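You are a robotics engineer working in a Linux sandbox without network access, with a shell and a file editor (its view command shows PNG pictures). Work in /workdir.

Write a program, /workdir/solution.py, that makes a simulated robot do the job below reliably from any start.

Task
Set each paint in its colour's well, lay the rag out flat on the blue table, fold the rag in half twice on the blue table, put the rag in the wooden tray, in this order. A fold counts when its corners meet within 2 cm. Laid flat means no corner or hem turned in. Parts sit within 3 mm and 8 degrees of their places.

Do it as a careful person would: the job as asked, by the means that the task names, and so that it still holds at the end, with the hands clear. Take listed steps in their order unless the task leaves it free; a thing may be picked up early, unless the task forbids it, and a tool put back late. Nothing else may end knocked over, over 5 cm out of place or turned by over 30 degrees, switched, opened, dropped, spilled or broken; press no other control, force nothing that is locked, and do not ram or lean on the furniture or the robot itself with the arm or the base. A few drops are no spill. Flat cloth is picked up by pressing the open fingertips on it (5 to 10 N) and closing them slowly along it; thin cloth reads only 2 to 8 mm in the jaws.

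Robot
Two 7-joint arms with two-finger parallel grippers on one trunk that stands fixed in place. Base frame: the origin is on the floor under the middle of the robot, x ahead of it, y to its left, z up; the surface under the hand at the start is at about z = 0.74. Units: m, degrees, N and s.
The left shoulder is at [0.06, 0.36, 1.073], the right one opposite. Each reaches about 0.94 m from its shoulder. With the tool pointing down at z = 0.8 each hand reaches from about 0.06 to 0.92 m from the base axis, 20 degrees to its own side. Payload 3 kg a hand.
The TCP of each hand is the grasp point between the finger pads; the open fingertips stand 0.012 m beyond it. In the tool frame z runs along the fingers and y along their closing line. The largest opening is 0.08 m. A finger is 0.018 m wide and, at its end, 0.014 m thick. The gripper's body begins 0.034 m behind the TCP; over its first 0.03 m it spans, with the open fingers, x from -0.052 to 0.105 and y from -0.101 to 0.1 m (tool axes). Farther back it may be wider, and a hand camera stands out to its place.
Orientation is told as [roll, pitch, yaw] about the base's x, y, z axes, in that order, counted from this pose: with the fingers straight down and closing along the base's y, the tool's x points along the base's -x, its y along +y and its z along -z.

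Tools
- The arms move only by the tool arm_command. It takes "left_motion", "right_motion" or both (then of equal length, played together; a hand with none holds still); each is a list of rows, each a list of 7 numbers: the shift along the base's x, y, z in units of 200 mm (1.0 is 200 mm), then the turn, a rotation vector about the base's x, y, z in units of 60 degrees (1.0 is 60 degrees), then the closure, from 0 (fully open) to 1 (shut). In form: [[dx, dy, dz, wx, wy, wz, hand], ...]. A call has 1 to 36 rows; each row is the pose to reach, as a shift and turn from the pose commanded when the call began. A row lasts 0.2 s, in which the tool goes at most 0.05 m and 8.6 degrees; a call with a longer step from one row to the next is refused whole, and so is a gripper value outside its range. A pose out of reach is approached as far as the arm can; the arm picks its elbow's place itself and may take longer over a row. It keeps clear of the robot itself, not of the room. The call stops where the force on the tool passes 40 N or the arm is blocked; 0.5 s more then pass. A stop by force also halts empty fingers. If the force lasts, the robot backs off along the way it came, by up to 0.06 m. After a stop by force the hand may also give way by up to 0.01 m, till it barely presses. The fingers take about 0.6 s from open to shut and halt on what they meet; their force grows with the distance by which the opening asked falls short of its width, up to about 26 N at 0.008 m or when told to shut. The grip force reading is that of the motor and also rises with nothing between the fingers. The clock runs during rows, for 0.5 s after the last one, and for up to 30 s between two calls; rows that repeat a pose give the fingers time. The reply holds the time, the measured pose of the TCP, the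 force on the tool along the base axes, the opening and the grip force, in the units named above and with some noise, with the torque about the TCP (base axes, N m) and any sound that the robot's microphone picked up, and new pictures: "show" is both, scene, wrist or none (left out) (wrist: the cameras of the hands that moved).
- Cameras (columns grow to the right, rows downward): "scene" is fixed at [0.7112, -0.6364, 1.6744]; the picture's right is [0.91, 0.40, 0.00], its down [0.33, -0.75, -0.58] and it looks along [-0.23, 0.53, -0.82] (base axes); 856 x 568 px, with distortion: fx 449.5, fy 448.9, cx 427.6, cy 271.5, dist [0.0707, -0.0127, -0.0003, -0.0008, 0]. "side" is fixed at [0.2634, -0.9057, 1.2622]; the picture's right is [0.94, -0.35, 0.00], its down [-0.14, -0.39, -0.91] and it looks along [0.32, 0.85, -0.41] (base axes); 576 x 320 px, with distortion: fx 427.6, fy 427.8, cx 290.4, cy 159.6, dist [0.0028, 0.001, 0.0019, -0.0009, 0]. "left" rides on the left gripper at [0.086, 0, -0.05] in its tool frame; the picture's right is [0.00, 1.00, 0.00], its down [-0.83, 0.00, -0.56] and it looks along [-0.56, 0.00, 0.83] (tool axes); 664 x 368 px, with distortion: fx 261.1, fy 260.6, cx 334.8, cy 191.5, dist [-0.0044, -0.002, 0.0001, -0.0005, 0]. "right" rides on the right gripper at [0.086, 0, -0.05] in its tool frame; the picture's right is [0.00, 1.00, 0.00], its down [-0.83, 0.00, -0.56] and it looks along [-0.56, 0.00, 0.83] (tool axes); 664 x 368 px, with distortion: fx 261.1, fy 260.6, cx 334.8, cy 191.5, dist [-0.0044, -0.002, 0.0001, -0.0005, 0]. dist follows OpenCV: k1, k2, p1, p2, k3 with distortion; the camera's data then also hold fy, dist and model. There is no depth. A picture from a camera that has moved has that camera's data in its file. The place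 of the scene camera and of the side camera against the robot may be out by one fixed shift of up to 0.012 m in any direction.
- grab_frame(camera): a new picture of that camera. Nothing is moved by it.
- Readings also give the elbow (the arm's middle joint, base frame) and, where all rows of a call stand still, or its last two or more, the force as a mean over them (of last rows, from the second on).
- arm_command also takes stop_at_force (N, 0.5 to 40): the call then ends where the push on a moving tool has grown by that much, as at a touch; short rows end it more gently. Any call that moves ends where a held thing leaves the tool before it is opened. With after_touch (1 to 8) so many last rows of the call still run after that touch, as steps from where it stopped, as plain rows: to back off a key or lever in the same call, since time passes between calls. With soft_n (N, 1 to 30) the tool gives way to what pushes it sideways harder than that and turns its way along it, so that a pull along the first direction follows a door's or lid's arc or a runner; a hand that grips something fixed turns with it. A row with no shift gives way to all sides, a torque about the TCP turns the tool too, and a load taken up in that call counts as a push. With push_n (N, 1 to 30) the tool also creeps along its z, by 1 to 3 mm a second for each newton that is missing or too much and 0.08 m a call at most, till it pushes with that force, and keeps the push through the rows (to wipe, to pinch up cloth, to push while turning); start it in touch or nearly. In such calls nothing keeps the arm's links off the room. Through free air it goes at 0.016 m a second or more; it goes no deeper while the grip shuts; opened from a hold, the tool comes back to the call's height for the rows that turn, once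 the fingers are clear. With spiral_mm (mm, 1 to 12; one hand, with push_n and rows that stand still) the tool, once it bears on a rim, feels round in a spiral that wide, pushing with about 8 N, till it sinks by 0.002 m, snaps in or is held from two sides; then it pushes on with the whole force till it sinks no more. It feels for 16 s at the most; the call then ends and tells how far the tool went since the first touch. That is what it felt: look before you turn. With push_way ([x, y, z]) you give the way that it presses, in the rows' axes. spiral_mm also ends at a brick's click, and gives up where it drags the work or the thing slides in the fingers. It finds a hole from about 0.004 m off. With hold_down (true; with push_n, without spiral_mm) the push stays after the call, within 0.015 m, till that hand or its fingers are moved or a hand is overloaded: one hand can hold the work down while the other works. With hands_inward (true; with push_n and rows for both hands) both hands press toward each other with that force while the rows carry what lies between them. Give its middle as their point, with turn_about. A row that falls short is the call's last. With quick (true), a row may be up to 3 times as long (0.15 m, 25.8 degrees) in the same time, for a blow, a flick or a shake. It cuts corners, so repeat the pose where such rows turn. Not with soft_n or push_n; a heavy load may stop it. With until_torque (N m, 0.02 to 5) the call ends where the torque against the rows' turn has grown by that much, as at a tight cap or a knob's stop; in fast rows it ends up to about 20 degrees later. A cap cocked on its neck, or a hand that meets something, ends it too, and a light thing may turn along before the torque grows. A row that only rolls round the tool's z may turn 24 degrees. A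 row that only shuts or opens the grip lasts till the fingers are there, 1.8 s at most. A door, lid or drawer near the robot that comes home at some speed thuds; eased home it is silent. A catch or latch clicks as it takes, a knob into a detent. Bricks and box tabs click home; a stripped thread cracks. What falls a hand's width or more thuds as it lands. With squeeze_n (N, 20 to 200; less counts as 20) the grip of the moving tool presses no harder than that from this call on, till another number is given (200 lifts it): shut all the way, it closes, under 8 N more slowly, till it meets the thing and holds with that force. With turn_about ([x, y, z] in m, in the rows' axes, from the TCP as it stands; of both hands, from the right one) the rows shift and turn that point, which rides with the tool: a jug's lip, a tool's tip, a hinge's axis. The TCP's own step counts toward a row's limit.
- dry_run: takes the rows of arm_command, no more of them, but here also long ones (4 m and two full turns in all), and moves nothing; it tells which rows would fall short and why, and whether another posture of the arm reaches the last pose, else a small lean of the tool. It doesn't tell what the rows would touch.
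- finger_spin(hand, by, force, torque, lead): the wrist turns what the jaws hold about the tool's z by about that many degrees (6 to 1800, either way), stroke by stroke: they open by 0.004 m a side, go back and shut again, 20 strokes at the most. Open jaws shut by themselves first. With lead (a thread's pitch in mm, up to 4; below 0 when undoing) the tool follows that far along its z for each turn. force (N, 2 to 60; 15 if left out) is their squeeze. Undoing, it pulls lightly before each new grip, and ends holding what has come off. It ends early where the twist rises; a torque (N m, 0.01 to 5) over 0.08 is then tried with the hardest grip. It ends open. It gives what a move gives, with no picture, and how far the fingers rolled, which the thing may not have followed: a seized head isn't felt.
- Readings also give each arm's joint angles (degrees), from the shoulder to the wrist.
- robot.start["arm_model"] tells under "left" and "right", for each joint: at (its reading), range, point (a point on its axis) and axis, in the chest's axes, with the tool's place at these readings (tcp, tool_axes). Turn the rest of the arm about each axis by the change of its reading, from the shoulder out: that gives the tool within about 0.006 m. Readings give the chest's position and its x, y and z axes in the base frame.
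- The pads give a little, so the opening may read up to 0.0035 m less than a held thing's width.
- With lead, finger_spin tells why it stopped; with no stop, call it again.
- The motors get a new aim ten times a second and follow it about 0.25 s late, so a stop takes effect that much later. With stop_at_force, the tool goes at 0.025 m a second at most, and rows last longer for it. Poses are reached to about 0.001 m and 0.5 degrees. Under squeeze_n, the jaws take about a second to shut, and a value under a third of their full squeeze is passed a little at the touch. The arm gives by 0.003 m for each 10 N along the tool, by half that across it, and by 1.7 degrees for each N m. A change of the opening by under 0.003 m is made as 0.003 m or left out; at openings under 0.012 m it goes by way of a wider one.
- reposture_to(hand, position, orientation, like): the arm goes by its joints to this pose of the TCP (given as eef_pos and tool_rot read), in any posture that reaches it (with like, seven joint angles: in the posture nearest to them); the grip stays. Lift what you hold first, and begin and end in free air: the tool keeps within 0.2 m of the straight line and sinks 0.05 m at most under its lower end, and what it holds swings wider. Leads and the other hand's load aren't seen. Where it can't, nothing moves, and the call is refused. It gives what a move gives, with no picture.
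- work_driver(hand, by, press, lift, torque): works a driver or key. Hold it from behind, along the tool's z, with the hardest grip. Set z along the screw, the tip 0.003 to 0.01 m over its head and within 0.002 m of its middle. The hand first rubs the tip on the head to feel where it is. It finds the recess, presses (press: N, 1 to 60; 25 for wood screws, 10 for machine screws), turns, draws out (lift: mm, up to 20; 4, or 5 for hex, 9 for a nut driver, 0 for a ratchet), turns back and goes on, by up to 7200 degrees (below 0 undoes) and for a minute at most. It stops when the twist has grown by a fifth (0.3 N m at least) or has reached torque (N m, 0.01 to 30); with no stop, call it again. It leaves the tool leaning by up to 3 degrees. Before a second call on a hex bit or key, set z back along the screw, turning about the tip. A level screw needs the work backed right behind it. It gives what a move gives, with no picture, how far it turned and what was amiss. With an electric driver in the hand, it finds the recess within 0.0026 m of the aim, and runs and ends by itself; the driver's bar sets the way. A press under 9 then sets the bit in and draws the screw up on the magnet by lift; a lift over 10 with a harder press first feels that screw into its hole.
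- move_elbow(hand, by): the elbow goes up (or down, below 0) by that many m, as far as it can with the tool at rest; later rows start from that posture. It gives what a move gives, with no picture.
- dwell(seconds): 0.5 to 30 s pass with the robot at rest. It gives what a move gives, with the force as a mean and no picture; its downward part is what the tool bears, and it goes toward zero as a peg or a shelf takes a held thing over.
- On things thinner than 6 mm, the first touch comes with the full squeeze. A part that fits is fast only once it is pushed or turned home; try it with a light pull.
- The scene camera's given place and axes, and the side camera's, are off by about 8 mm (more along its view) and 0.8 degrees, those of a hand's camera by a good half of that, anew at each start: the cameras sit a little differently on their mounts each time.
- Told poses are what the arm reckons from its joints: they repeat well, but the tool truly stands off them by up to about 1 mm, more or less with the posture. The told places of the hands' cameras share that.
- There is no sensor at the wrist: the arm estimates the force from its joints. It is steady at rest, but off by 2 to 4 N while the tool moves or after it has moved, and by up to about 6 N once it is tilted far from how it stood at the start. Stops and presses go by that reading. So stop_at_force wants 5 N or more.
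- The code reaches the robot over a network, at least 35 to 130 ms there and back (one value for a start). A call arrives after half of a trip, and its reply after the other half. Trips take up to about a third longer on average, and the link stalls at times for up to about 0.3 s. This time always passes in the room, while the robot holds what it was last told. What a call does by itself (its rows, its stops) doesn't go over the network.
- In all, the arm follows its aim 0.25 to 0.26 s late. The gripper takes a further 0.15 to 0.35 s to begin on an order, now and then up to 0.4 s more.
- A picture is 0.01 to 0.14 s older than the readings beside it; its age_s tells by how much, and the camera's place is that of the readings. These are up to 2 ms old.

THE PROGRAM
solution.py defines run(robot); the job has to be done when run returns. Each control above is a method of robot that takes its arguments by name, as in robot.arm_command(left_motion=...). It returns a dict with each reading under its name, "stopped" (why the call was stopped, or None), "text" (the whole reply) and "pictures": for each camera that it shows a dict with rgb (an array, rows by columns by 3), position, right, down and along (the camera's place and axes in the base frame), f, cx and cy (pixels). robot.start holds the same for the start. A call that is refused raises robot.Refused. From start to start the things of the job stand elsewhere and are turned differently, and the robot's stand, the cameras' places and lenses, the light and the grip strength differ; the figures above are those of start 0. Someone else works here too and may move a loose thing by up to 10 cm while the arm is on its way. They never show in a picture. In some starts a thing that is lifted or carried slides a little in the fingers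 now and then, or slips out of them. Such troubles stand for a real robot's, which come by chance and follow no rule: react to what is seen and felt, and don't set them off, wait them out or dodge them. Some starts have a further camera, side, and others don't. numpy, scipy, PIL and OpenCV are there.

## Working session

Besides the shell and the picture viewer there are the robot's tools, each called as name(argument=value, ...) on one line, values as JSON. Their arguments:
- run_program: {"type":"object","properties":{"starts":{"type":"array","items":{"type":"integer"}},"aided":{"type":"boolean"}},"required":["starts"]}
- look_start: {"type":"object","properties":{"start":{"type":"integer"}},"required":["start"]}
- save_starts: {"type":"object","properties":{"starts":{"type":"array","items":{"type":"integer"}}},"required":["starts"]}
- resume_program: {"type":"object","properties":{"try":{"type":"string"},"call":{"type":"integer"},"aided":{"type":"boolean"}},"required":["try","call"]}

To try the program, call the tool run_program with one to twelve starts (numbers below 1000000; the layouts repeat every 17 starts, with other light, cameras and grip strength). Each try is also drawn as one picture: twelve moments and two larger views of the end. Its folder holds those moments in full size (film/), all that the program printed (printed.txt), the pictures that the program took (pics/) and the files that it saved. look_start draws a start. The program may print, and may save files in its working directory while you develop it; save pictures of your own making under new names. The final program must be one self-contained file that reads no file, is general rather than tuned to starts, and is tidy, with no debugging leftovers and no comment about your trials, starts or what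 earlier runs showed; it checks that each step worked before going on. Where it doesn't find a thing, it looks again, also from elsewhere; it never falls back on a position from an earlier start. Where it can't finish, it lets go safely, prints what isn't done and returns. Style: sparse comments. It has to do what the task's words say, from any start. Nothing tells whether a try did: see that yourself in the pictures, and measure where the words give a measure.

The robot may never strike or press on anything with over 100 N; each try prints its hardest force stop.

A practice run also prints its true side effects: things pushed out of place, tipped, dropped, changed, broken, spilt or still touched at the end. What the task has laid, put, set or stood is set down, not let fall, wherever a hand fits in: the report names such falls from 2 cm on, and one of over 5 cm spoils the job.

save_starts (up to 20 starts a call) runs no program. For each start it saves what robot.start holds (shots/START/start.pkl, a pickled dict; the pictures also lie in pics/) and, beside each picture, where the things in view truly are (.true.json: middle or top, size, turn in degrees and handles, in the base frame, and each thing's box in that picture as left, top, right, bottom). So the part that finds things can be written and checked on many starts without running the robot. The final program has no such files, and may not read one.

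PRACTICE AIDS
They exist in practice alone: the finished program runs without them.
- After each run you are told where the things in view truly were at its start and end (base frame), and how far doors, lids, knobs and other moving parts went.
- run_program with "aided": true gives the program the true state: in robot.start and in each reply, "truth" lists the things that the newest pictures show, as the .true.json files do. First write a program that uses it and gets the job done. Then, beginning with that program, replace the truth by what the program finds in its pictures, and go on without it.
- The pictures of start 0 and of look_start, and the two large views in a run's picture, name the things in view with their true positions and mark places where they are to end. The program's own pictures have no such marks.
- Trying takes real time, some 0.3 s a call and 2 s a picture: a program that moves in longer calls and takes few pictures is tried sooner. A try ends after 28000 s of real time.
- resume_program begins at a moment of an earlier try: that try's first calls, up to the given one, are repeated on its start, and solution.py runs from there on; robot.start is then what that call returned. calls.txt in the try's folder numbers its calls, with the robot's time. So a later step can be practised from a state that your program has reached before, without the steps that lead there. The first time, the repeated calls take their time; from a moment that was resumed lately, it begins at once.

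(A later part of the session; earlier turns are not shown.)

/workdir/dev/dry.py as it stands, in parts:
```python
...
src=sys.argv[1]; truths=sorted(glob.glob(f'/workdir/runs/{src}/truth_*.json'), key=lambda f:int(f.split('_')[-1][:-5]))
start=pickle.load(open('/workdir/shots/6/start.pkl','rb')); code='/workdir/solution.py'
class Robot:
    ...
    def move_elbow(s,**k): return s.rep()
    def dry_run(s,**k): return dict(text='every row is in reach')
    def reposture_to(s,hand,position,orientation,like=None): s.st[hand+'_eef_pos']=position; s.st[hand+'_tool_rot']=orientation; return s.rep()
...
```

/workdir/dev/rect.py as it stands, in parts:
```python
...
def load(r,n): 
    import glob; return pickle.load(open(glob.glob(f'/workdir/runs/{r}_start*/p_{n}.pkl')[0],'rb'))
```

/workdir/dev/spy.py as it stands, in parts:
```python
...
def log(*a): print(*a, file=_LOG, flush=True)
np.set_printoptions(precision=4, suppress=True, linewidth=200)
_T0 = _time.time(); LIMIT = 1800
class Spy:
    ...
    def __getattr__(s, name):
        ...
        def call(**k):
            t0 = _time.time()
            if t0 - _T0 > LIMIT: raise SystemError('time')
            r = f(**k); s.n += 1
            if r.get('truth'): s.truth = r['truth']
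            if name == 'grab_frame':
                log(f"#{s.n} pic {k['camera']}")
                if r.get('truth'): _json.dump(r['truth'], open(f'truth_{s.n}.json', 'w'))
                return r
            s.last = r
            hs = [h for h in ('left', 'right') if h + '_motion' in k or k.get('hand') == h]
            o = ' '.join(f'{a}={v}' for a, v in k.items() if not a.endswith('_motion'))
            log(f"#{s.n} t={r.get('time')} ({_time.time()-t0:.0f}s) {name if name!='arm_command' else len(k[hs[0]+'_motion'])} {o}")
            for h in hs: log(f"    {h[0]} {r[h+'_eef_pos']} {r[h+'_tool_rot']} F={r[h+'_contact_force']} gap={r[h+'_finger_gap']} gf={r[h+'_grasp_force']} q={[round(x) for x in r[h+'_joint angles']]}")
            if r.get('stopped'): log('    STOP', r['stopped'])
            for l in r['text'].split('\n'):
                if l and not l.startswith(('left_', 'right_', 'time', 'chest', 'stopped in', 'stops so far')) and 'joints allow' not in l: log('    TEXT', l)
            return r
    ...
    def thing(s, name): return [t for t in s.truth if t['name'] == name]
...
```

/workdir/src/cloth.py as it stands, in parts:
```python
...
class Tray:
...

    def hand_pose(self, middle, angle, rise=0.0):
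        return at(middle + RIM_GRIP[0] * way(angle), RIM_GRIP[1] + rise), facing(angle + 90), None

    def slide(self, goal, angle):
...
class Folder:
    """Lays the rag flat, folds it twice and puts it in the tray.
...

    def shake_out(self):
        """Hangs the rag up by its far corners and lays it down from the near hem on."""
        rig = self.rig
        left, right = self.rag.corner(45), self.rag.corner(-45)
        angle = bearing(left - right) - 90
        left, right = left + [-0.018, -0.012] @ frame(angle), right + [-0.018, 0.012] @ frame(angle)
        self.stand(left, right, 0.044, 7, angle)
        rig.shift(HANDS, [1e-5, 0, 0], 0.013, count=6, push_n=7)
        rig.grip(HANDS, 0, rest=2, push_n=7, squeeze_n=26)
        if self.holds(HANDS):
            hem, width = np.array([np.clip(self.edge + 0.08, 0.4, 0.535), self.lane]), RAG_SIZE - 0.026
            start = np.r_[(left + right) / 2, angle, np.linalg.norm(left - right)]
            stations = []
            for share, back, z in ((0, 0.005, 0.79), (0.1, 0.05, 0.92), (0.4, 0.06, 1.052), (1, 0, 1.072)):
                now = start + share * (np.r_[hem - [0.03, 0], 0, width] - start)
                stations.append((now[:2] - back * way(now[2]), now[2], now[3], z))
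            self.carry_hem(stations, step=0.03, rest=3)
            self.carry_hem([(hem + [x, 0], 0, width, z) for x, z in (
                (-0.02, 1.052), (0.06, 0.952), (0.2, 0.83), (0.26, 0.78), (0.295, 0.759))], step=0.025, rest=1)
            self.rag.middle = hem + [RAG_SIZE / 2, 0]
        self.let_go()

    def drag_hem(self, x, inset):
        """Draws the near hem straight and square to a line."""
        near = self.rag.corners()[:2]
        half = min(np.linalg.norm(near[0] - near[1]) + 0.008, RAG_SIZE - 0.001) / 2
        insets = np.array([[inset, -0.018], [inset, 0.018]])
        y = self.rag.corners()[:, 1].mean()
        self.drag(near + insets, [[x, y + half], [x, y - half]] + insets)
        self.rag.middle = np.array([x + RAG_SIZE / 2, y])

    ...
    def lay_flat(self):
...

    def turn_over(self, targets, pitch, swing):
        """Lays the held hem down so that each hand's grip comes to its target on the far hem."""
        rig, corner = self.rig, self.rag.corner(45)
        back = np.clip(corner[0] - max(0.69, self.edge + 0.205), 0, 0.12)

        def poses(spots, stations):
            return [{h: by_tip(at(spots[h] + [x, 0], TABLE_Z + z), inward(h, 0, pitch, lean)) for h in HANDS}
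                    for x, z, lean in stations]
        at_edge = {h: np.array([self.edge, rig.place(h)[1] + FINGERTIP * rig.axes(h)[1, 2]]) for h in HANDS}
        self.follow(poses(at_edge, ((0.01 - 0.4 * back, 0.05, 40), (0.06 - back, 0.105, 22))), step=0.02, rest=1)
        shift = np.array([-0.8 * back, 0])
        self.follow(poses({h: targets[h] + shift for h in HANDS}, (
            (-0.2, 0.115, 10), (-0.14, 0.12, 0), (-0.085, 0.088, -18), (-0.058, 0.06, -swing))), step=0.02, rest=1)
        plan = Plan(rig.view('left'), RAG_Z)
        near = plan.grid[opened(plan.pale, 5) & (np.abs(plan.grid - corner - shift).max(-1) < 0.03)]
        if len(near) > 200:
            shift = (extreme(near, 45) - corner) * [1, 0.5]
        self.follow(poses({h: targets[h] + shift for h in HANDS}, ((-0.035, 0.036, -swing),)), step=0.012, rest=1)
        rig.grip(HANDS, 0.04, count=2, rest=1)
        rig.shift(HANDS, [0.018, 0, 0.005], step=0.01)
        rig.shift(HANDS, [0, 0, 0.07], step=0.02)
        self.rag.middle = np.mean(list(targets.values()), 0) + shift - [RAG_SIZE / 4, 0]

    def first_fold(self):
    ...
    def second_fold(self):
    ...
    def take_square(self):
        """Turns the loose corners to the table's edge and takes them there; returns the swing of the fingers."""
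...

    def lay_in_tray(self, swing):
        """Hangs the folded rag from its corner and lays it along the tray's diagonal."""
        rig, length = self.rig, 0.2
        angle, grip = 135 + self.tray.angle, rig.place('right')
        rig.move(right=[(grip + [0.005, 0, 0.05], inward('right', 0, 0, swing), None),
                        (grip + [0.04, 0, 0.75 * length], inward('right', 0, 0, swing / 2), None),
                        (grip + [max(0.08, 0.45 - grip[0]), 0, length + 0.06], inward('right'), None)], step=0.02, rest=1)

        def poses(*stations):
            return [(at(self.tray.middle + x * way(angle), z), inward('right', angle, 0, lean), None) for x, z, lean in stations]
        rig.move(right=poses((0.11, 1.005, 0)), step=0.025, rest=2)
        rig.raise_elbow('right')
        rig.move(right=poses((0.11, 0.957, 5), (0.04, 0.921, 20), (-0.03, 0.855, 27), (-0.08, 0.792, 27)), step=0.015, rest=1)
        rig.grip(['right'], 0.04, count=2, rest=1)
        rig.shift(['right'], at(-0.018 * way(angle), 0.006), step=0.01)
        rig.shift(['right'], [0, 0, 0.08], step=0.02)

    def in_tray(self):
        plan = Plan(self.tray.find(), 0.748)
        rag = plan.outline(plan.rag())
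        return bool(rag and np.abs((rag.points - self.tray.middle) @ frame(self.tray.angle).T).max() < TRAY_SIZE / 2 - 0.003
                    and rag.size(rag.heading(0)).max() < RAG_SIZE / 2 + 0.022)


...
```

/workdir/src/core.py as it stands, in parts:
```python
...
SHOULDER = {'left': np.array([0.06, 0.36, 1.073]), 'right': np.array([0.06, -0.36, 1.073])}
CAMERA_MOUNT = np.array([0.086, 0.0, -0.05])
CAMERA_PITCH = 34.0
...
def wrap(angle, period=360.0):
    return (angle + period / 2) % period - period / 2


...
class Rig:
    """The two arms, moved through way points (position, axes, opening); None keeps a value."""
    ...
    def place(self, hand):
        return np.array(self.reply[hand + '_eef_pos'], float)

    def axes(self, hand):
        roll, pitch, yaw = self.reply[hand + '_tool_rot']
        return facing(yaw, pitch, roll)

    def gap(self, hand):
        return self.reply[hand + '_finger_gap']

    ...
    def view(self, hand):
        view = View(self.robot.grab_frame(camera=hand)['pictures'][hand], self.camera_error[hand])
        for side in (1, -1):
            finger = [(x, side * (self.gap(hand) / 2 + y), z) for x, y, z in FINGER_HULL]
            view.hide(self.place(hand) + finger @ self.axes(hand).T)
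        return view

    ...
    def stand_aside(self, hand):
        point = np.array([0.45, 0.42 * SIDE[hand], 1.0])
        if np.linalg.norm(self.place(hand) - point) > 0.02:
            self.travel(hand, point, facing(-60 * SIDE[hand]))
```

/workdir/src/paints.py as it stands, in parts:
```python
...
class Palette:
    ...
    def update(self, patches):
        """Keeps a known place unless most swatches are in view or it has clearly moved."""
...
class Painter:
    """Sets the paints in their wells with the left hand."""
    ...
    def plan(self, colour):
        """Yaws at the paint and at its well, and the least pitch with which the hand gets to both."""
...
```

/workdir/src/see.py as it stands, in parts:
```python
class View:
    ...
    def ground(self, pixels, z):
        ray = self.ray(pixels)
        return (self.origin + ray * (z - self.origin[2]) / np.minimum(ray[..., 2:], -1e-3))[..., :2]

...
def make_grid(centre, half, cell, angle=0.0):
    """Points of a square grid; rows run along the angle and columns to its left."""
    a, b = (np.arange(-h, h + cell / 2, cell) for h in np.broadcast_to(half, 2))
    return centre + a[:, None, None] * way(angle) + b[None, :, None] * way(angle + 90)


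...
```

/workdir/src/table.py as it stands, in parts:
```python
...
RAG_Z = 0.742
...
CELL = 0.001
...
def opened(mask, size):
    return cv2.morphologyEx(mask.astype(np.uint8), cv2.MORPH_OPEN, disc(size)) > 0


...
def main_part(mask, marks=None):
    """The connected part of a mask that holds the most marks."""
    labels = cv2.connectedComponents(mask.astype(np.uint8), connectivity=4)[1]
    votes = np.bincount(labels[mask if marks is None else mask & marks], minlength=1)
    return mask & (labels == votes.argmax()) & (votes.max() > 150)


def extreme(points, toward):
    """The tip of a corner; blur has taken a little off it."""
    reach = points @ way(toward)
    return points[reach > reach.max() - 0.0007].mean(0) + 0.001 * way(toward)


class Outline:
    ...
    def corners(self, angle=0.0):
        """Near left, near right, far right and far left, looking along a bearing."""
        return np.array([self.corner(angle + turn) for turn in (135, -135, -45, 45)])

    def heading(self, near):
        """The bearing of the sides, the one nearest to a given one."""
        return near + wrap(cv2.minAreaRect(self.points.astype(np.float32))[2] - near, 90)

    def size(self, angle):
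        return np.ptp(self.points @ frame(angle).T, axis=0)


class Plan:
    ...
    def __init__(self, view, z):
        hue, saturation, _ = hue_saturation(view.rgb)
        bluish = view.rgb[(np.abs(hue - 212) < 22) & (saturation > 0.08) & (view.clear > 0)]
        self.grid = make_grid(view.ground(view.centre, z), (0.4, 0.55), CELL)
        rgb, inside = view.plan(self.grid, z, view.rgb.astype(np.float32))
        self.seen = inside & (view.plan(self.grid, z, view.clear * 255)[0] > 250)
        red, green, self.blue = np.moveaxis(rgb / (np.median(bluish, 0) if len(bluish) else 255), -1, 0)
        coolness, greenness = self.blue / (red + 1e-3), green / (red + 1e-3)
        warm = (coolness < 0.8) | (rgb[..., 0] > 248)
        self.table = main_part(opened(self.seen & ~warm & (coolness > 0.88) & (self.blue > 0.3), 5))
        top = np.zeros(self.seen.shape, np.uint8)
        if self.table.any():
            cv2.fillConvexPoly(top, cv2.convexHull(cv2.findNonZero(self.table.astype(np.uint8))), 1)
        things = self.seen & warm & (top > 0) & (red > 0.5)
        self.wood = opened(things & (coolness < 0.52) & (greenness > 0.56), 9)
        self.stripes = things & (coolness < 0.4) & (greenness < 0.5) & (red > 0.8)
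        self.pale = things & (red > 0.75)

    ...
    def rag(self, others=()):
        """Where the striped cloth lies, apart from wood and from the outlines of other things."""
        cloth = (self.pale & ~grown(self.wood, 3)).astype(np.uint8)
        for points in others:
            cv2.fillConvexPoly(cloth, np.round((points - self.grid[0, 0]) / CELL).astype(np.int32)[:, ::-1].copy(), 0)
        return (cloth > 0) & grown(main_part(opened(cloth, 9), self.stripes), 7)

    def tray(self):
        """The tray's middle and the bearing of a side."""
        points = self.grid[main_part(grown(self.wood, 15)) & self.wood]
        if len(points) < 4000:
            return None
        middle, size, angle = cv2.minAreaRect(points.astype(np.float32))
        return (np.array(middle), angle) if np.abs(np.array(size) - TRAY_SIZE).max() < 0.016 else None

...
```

View /workdir/dev/a.png

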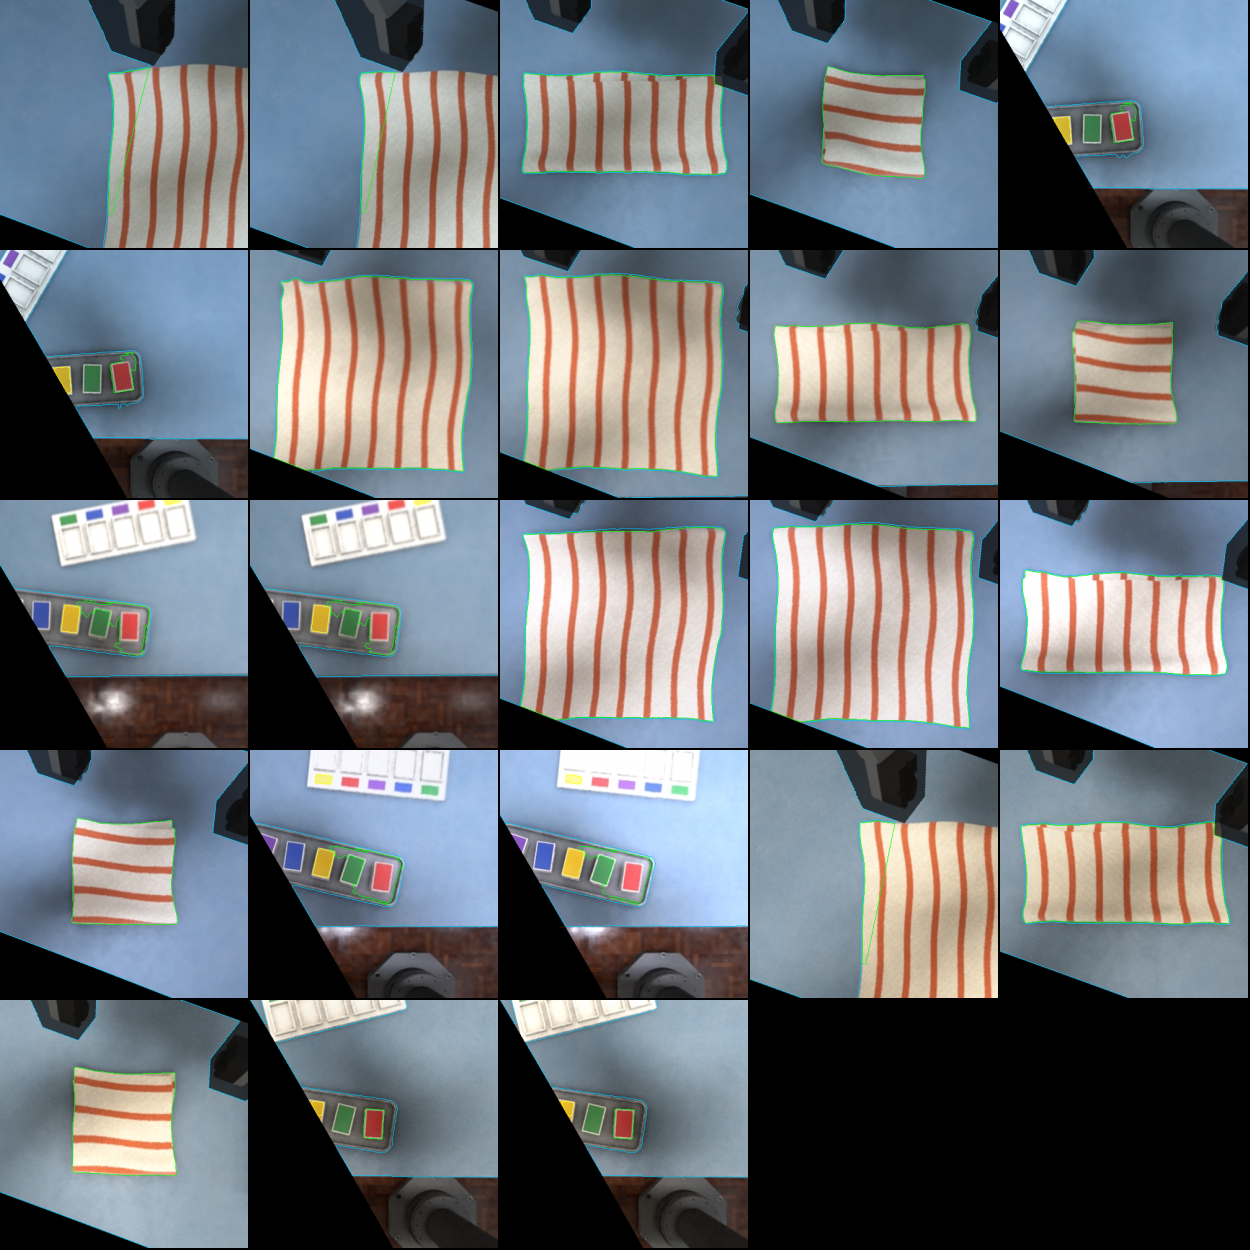

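```bash
cd /workdir && python - <<'E'
p='/workdir/src/table.py'; s=open(p).read()
s=s.replace('''        self.table = main_part(opened(self.seen & ~warm & (coolness > 0.88) & (self.blue > 0.3), 5))
''','''        self.table = large_parts(opened(self.seen & ~warm & (coolness > 0.88) & (self.blue > 0.3), 5), 0.008)
''')
s=s.replace('''def extreme(''','''def large_parts(mask, area):
    _, labels, stats, _ = cv2.connectedComponentsWithStats(mask.astype(np.uint8))
    return mask & (stats[:, cv2.CC_STAT_AREA] * CELL ** 2 > area)[labels]


def extreme(''')
s=s.replace("things & (coolness < 0.4) & (greenness < 0.5) & (red > 0.8)","things & (greenness > 1.45 * coolness) & (greenness < 0.5) & (red > 0.8)")
s=s.replace("main_part(opened(cloth, 9), self.stripes)","main_part(large_parts(opened(cloth, 9), 0.004), self.stripes)")
open(p,'w').write(s)
p='/workdir/dev/spy.py'; s=open(p).read()
s=s.replace("            if name == 'grab_frame':","            if name == 'dry_run': return r\n            if name == 'grab_frame':").replace("r = f(**k); s.n += 1","r = f(**k); s.n += name != 'dry_run'").replace("LIMIT = 1800","LIMIT = 3000")
open(p,'w').write(s)
E
cat > mk.sh <<'E'
#!/bin/bash
# mk.sh devfile | mk.sh final
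cd /workdir; S="src/core.py src/see.py src/patch.py src/paints.py src/table.py src/cloth.py"
if [ $1 = final ]; then cat $S src/main.py | grep -v '^ *log(' > solution.py; else cat $S src/main.py dev/spy.py dev/hook.py dev/$1.py > solution.py; fi
python -m pyflakes solution.py 2>/dev/null; python -c "import ast;ast.parse(open('/workdir/solution.py').read())"
E
touch src/main.py
cat > dev/hook.py <<'E'

START = int(_os.getcwd().split('start')[-1])
import sys as _sys
def I(a): return np.round(np.asarray(a, float) * 1000).astype(int)
def UV(spy, name, o=(0, 0), fresh=False):
    if not spy.truth: return
    if fresh: spy.grab_frame(camera='scene')
    t = spy.thing('rag')
    if not t or 'own_corners' not in t[0]: return
    t = t[0]; c = np.array(t['own_corners']); d = c[:, :2] - o; D = lambda i, j: int(1000 * np.linalg.norm(c[i] - c[j]))
    log('UV', name, 'u', I(d[:, 0]), 'v', I(d[:, 1]), 'z', I(c[:, 2] - 0.74), 'max', max(D(i, j) for i in range(4) for j in range(4)), 'top', round(t['top_z'] * 1000 - 740), 'open', t['lies_open'])
    return c
def _wrap(cls, name, after):
    f = getattr(cls, name)
    def g(s, *a, **k):
        who = _sys._getframe(1).f_code.co_name; log('>>', name, 'from', who); r = f(s, *a, **k); after(s, r, who); return r
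    setattr(cls, name, g)
_view = Rig.view
def _v(s, h): s.last_view = _view(s, h); return s.last_view
Rig.view = _v
_N = {}
def _tag(who): _N[who] = _N.get(who, 0) + 1; return f'{who}{_N[who]}'
def _shot(view, name, middle, z, points=None):
    g = make_grid(middle, 0.21, 0.001); im = view.plan(g, z)[0][..., ::-1].copy()
    if points is not None: cv2.polylines(im, [np.round((points - g[0, 0]) / 0.001).astype(np.int32)[:, ::-1].copy()], True, (0, 255, 0))
    cv2.imwrite(f't_{name}.png', im[::-1, ::-1])
def _look(s, rag, who):
    n = _tag(who); _shot(s.rig.last_view, n, rag.middle, RAG_Z, rag.points); c = rag.corners(); a = rag.heading(0)
    log('SEE', n, 'u', I(c[:, 0] - s.edge), 'v', I(c[:, 1]), 'size', I(rag.size(a)), 'angle', round(a, 1), 'area', round(rag.area / 0.1024, 3)); UV(s.rig.robot, n, (s.edge, 0))
_wrap(Folder, 'look', _look)
def _scoop(s, r, who):
    n = _tag('shut_' + who); log('N', n, r, s.rig.gap('left'), s.rig.gap('right')); UV(s.rig.robot, n, (s.edge, 0), True)
_wrap(Folder, 'scoop', _scoop)
for _n in ('first_fold', 'second_fold', 'lay_flat', 'take_square'): _wrap(Folder, _n, lambda s, r, who, n=_n: log('N', n, r))
def _tray(s, r, who):
    n = _tag('tray'); _shot(s.rig.last_view, n, s.tray.middle, 0.748); log('N in_tray', r); UV(s.rig.robot, n, s.tray.middle)
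_wrap(Folder, 'in_tray', _tray)
def _find(s, r, who):
    t = s.rig.robot.truth and s.rig.robot.thing('wooden tray')
    log('TRAY', I(s.middle), round(s.angle), t and (I(s.middle - t[0]['centre'][:2]), round(wrap(s.angle - t[0]['yaw'], 90), 1)))
_wrap(Tray, 'find', _find)
def _init(s, r, who):
    t = s.rig.robot.truth and s.rig.robot.thing('blue table')
    log('N table', I(s.edge), 'lane', I(s.lane), t and I([s.edge - t[0]['top'][0] + 0.35, s.parking[1] - 0.14 - t[0]['top'][1] + 0.7]))
_wrap(Folder, '__init__', _init)
_follow = Folder.follow
def _f(s, poses, **k):
    r = _follow(s, poses, **k); who = _sys._getframe(1).f_code.co_name
    if PICS and k.get('rest') and (who == 'scoop' or k.get('step') == 0.012):
        n = _tag(who)
        for h in poses[0]: cv2.imwrite(f'v_{n}_{h[0]}.png', _view(s.rig, h).rgb[..., ::-1])
    return r
Folder.follow = _f; PICS = True
E
cat > dev/r1.py <<'E'

def run(robot):
    global LEFT_INSET
    LEFT_INSET = {6: 0.04, 23: 0.03, 1: 0.04, 0: 0.04, 13: 0.03, 9: 0.04, 5: 0.03, 14: 0.04, 2: 0.03, 8: 0.04, 16: 0.03, 4: 0.04}.get(START, 0.035); log('VAR', LEFT_INSET)
    rig = Rig(Spy(robot)); p = Painter(rig)
    try:
        rig.stand_aside('right'); p.calibrate(); f = Folder(rig, p.palette); f.tray.slide(f.parking, -90.0)
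        f.lay_flat(); f.first_fold(); f.second_fold(); swing = f.take_square()
        if swing: f.lay_in_tray(swing); f.in_tray()
        f.tray.slide(*f.tray.home); f.in_tray()
    except (Trouble, robot.Refused) as e: log('TROUBLE', e)
    except Exception:
        import traceback; log('TROUBLE', traceback.format_exc())
E
./mk.sh r1; cat > dev/fake.py <<'E'
"""runs solution.run against a crude fake robot with a painted scene, to catch plain errors"""
import sys, os, json, pickle, numpy as np, runpy, tempfile, cv2
from scipy.spatial.transform import Rotation as R
start=pickle.load(open('/workdir/shots/0/start.pkl','rb')); os.chdir(tempfile.mkdtemp(suffix='_start0')); G=runpy.run_path('/workdir/solution.py'); G=G['run'].__globals__
W=dict(rag=((0.56,0.15),(0.3,0.22),0),tray=((0.55,-0.08),-62))
def render(p):
    v=G['View'](dict(p,rgb=np.zeros((368,664,3),np.uint8))); px=np.stack(np.meshgrid(np.arange(664),np.arange(368)),-1); q=v.ground(px,0.741); im=np.zeros((368,664,3),np.uint8); im[:]=(50,25,20)
    im[(q[...,0]>0.345)&(q[...,1]>-0.51)]=(90,115,135); t=np.abs((v.ground(px,0.77)-W['tray'][0])@G['frame'](W['tray'][1]).T).max(-1); im[t<0.12]=(190,155,110)
    c,s,a=W['rag']; r=(q-c)@G['frame'](a).T; m=(np.abs(r)<np.array(s)/2).all(-1); im[m]=(190,185,170); im[m&(r[...,1]%0.045<0.009)]=(190,100,68); return im
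class Robot:
    class Refused(Exception): pass
    def __init__(s): s.start=dict(start); s.st=dict(start); s.n=0
    def rep(s): s.n+=1; return dict(s.st, stopped=None, text='')
    def arm_command(s,**k):
        for h in ('left','right'):
            if h+'_motion' in k:
                m=np.array(k[h+'_motion']); assert len(m)<=36; d=np.diff(np.r_[np.zeros((1,7)),m],axis=0); json.dumps(k)
                assert np.linalg.norm(d[:,:3],axis=1).max()*0.2<=0.0501,(s.n,d)
                s.st[h+'_eef_pos']=list(np.array(s.st[h+'_eef_pos'])+m[-1,:3]*0.2)
                s.st[h+'_tool_rot']=list((R.from_rotvec(m[-1,3:6]*60,degrees=True)*R.from_euler('xyz',s.st[h+'_tool_rot'],degrees=True)).as_euler('xyz',degrees=True))
                s.st[h+'_finger_gap']=max(0.003,0.08*(1-m[-1,6]))
        return s.rep()
    def grab_frame(s,camera):
        if camera=='scene': return s.rep()
        r,p,y=s.st[camera+'_tool_rot']; A=G['facing'](y,p,r); P=dict(start['pictures'][camera],position=s.st[camera+'_eef_pos']+A@G['CAMERA_MOUNT'],right=A@[0,1,0],down=A@[-.829,0,-.559],along=A@[-.559,0,.829]); P['rgb']=render(P)
        return dict(s.rep(),pictures={camera:P})
    def move_elbow(s,**k): return s.rep()
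    def dry_run(s,**k): json.dumps(k); return dict(text='every row is in reach')
    def reposture_to(s,hand,position,orientation,like=None): s.st[hand+'_eef_pos']=position; s.st[hand+'_tool_rot']=orientation; return s.rep()
    def dwell(s,**k): return s.rep()
def calibrate(s):
    s.palette=object.__new__(G['Palette']); s.palette.middle=np.array([0.6,0.55]); s.palette.angle=30
G['Painter'].calibrate=calibrate; G['Painter'].set_all=calibrate
def after(cls,name,fn):
    f=getattr(G[cls],name)
    def g(s,*a,**k): r=f(s,*a,**k); fn(s,*a); return r
    setattr(G[cls],name,g)
after('Tray','hand_pose',lambda s,m,a,rise=0: rise==0.001 and W.update(tray=(m,a),rag=(m,(.16,.16),a) if W.get('in') else W['rag']))
after('Folder','shake_out',lambda s:W.update(rag=((0.58,0),(.316,.316),0)))
after('Folder','drag_hem',lambda s,x,i:W.update(rag=((x+.158,0),(.316,.316),0)))
after('Folder','turn_over',lambda s,t,p,w:W.update(rag=((0.56,0),(.16,.316 if p==0 else .16),0)))
def push(s,a,b,axes,op,turn=0,hand=0):
    c,z,an=W['rag']; W['rag']=(b+(np.array(c)-a)@G['frame'](turn),z,an+turn)
after('Folder','push',push); after('Folder','lay_in_tray',lambda s,w:W.update({'rag':(W['tray'][0],(.16,.16),0),'in':1}))
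r=Robot(); G['run'](r); print(r.n,'calls'); os.system("test -f log.txt && grep -E '^(N|SEE|TRAY|TROUBLE|  File|[A-Za-z]*Error)' log.txt; rm -rf "+os.getcwd())
E
time python dev/fake.py
```

```text
TRAY [550 -80] -62 None
N table 345 lane 0 None
TRAY [550 -80] -62 None
TRAY [ 555 -370] -90 None
SEE draw_near1 u [ 64  66 365 365] v [260  40  40 260] size [301 221] angle 0.0 area 0.64
SEE lay_flat1 u [ 76  77 393 393] v [ 157 -158 -159  158] size [317 316] angle 0.0 area 0.969
SEE lay_flat2 u [ 26  27 343 343] v [ 157 -158 -159  158] size [318 317] angle 0.0 area 0.969
SEE lay_flat3 u [ 27  27 343 343] v [ 158 -158 -158  158] size [317 316] angle 0.0 area 0.969
SEE lay_flat4 u [ 27  27 343 343] v [ 158 -158 -158  158] size [317 316] angle 0.0 area 0.969
N lay_flat None
SEE first_fold1 u [  0   0 294 294] v [ 159 -159 -159  158] size [293 316] angle 0.0 area 0.901
N shut_first_fold1 45 0.003 0.003
SEE first_fold2 u [135 135 294 296] v [ 158 -158 -158  158] size [161 317] angle 0.0 area 0.49
N first_fold True
SEE second_fold1 u [ 32  33 348 347] v [ 81 -81 -80  79] size [317 162] angle 0.0 area 0.49
SEE second_fold2 u [  0   0 293 293] v [ 82 -81 -80  81] size [292 161] angle 0.0 area 0.454
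N shut_second_fold1 45 0.003 0.003
SEE second_fold3 u [135 135 295 295] v [ 80 -80 -80  79] size [160 161] angle 0.0 area 0.247
N second_fold True
SEE take_square1 u [ 47  92 208 211] v [ -38 -105 -107    4] size [160 160] angle -45.0 area 0.248
SEE take_square2 u [ 40  34 159 139] v [  22 -117  -88    7] size [160 160] angle -45.0 area 0.239
N shut_take_square1 45 0.08 0.003
N take_square 45
TRAY [ 556 -370] -90 None
N in_tray True
TRAY [ 555 -370] -90 None
TRAY [550 -80] -62 None
TRAY [550 -80] -62 None
N in_tray True
197 calls
real	0m11.504s
user	0m10.725s
sys	0m0.934s
```

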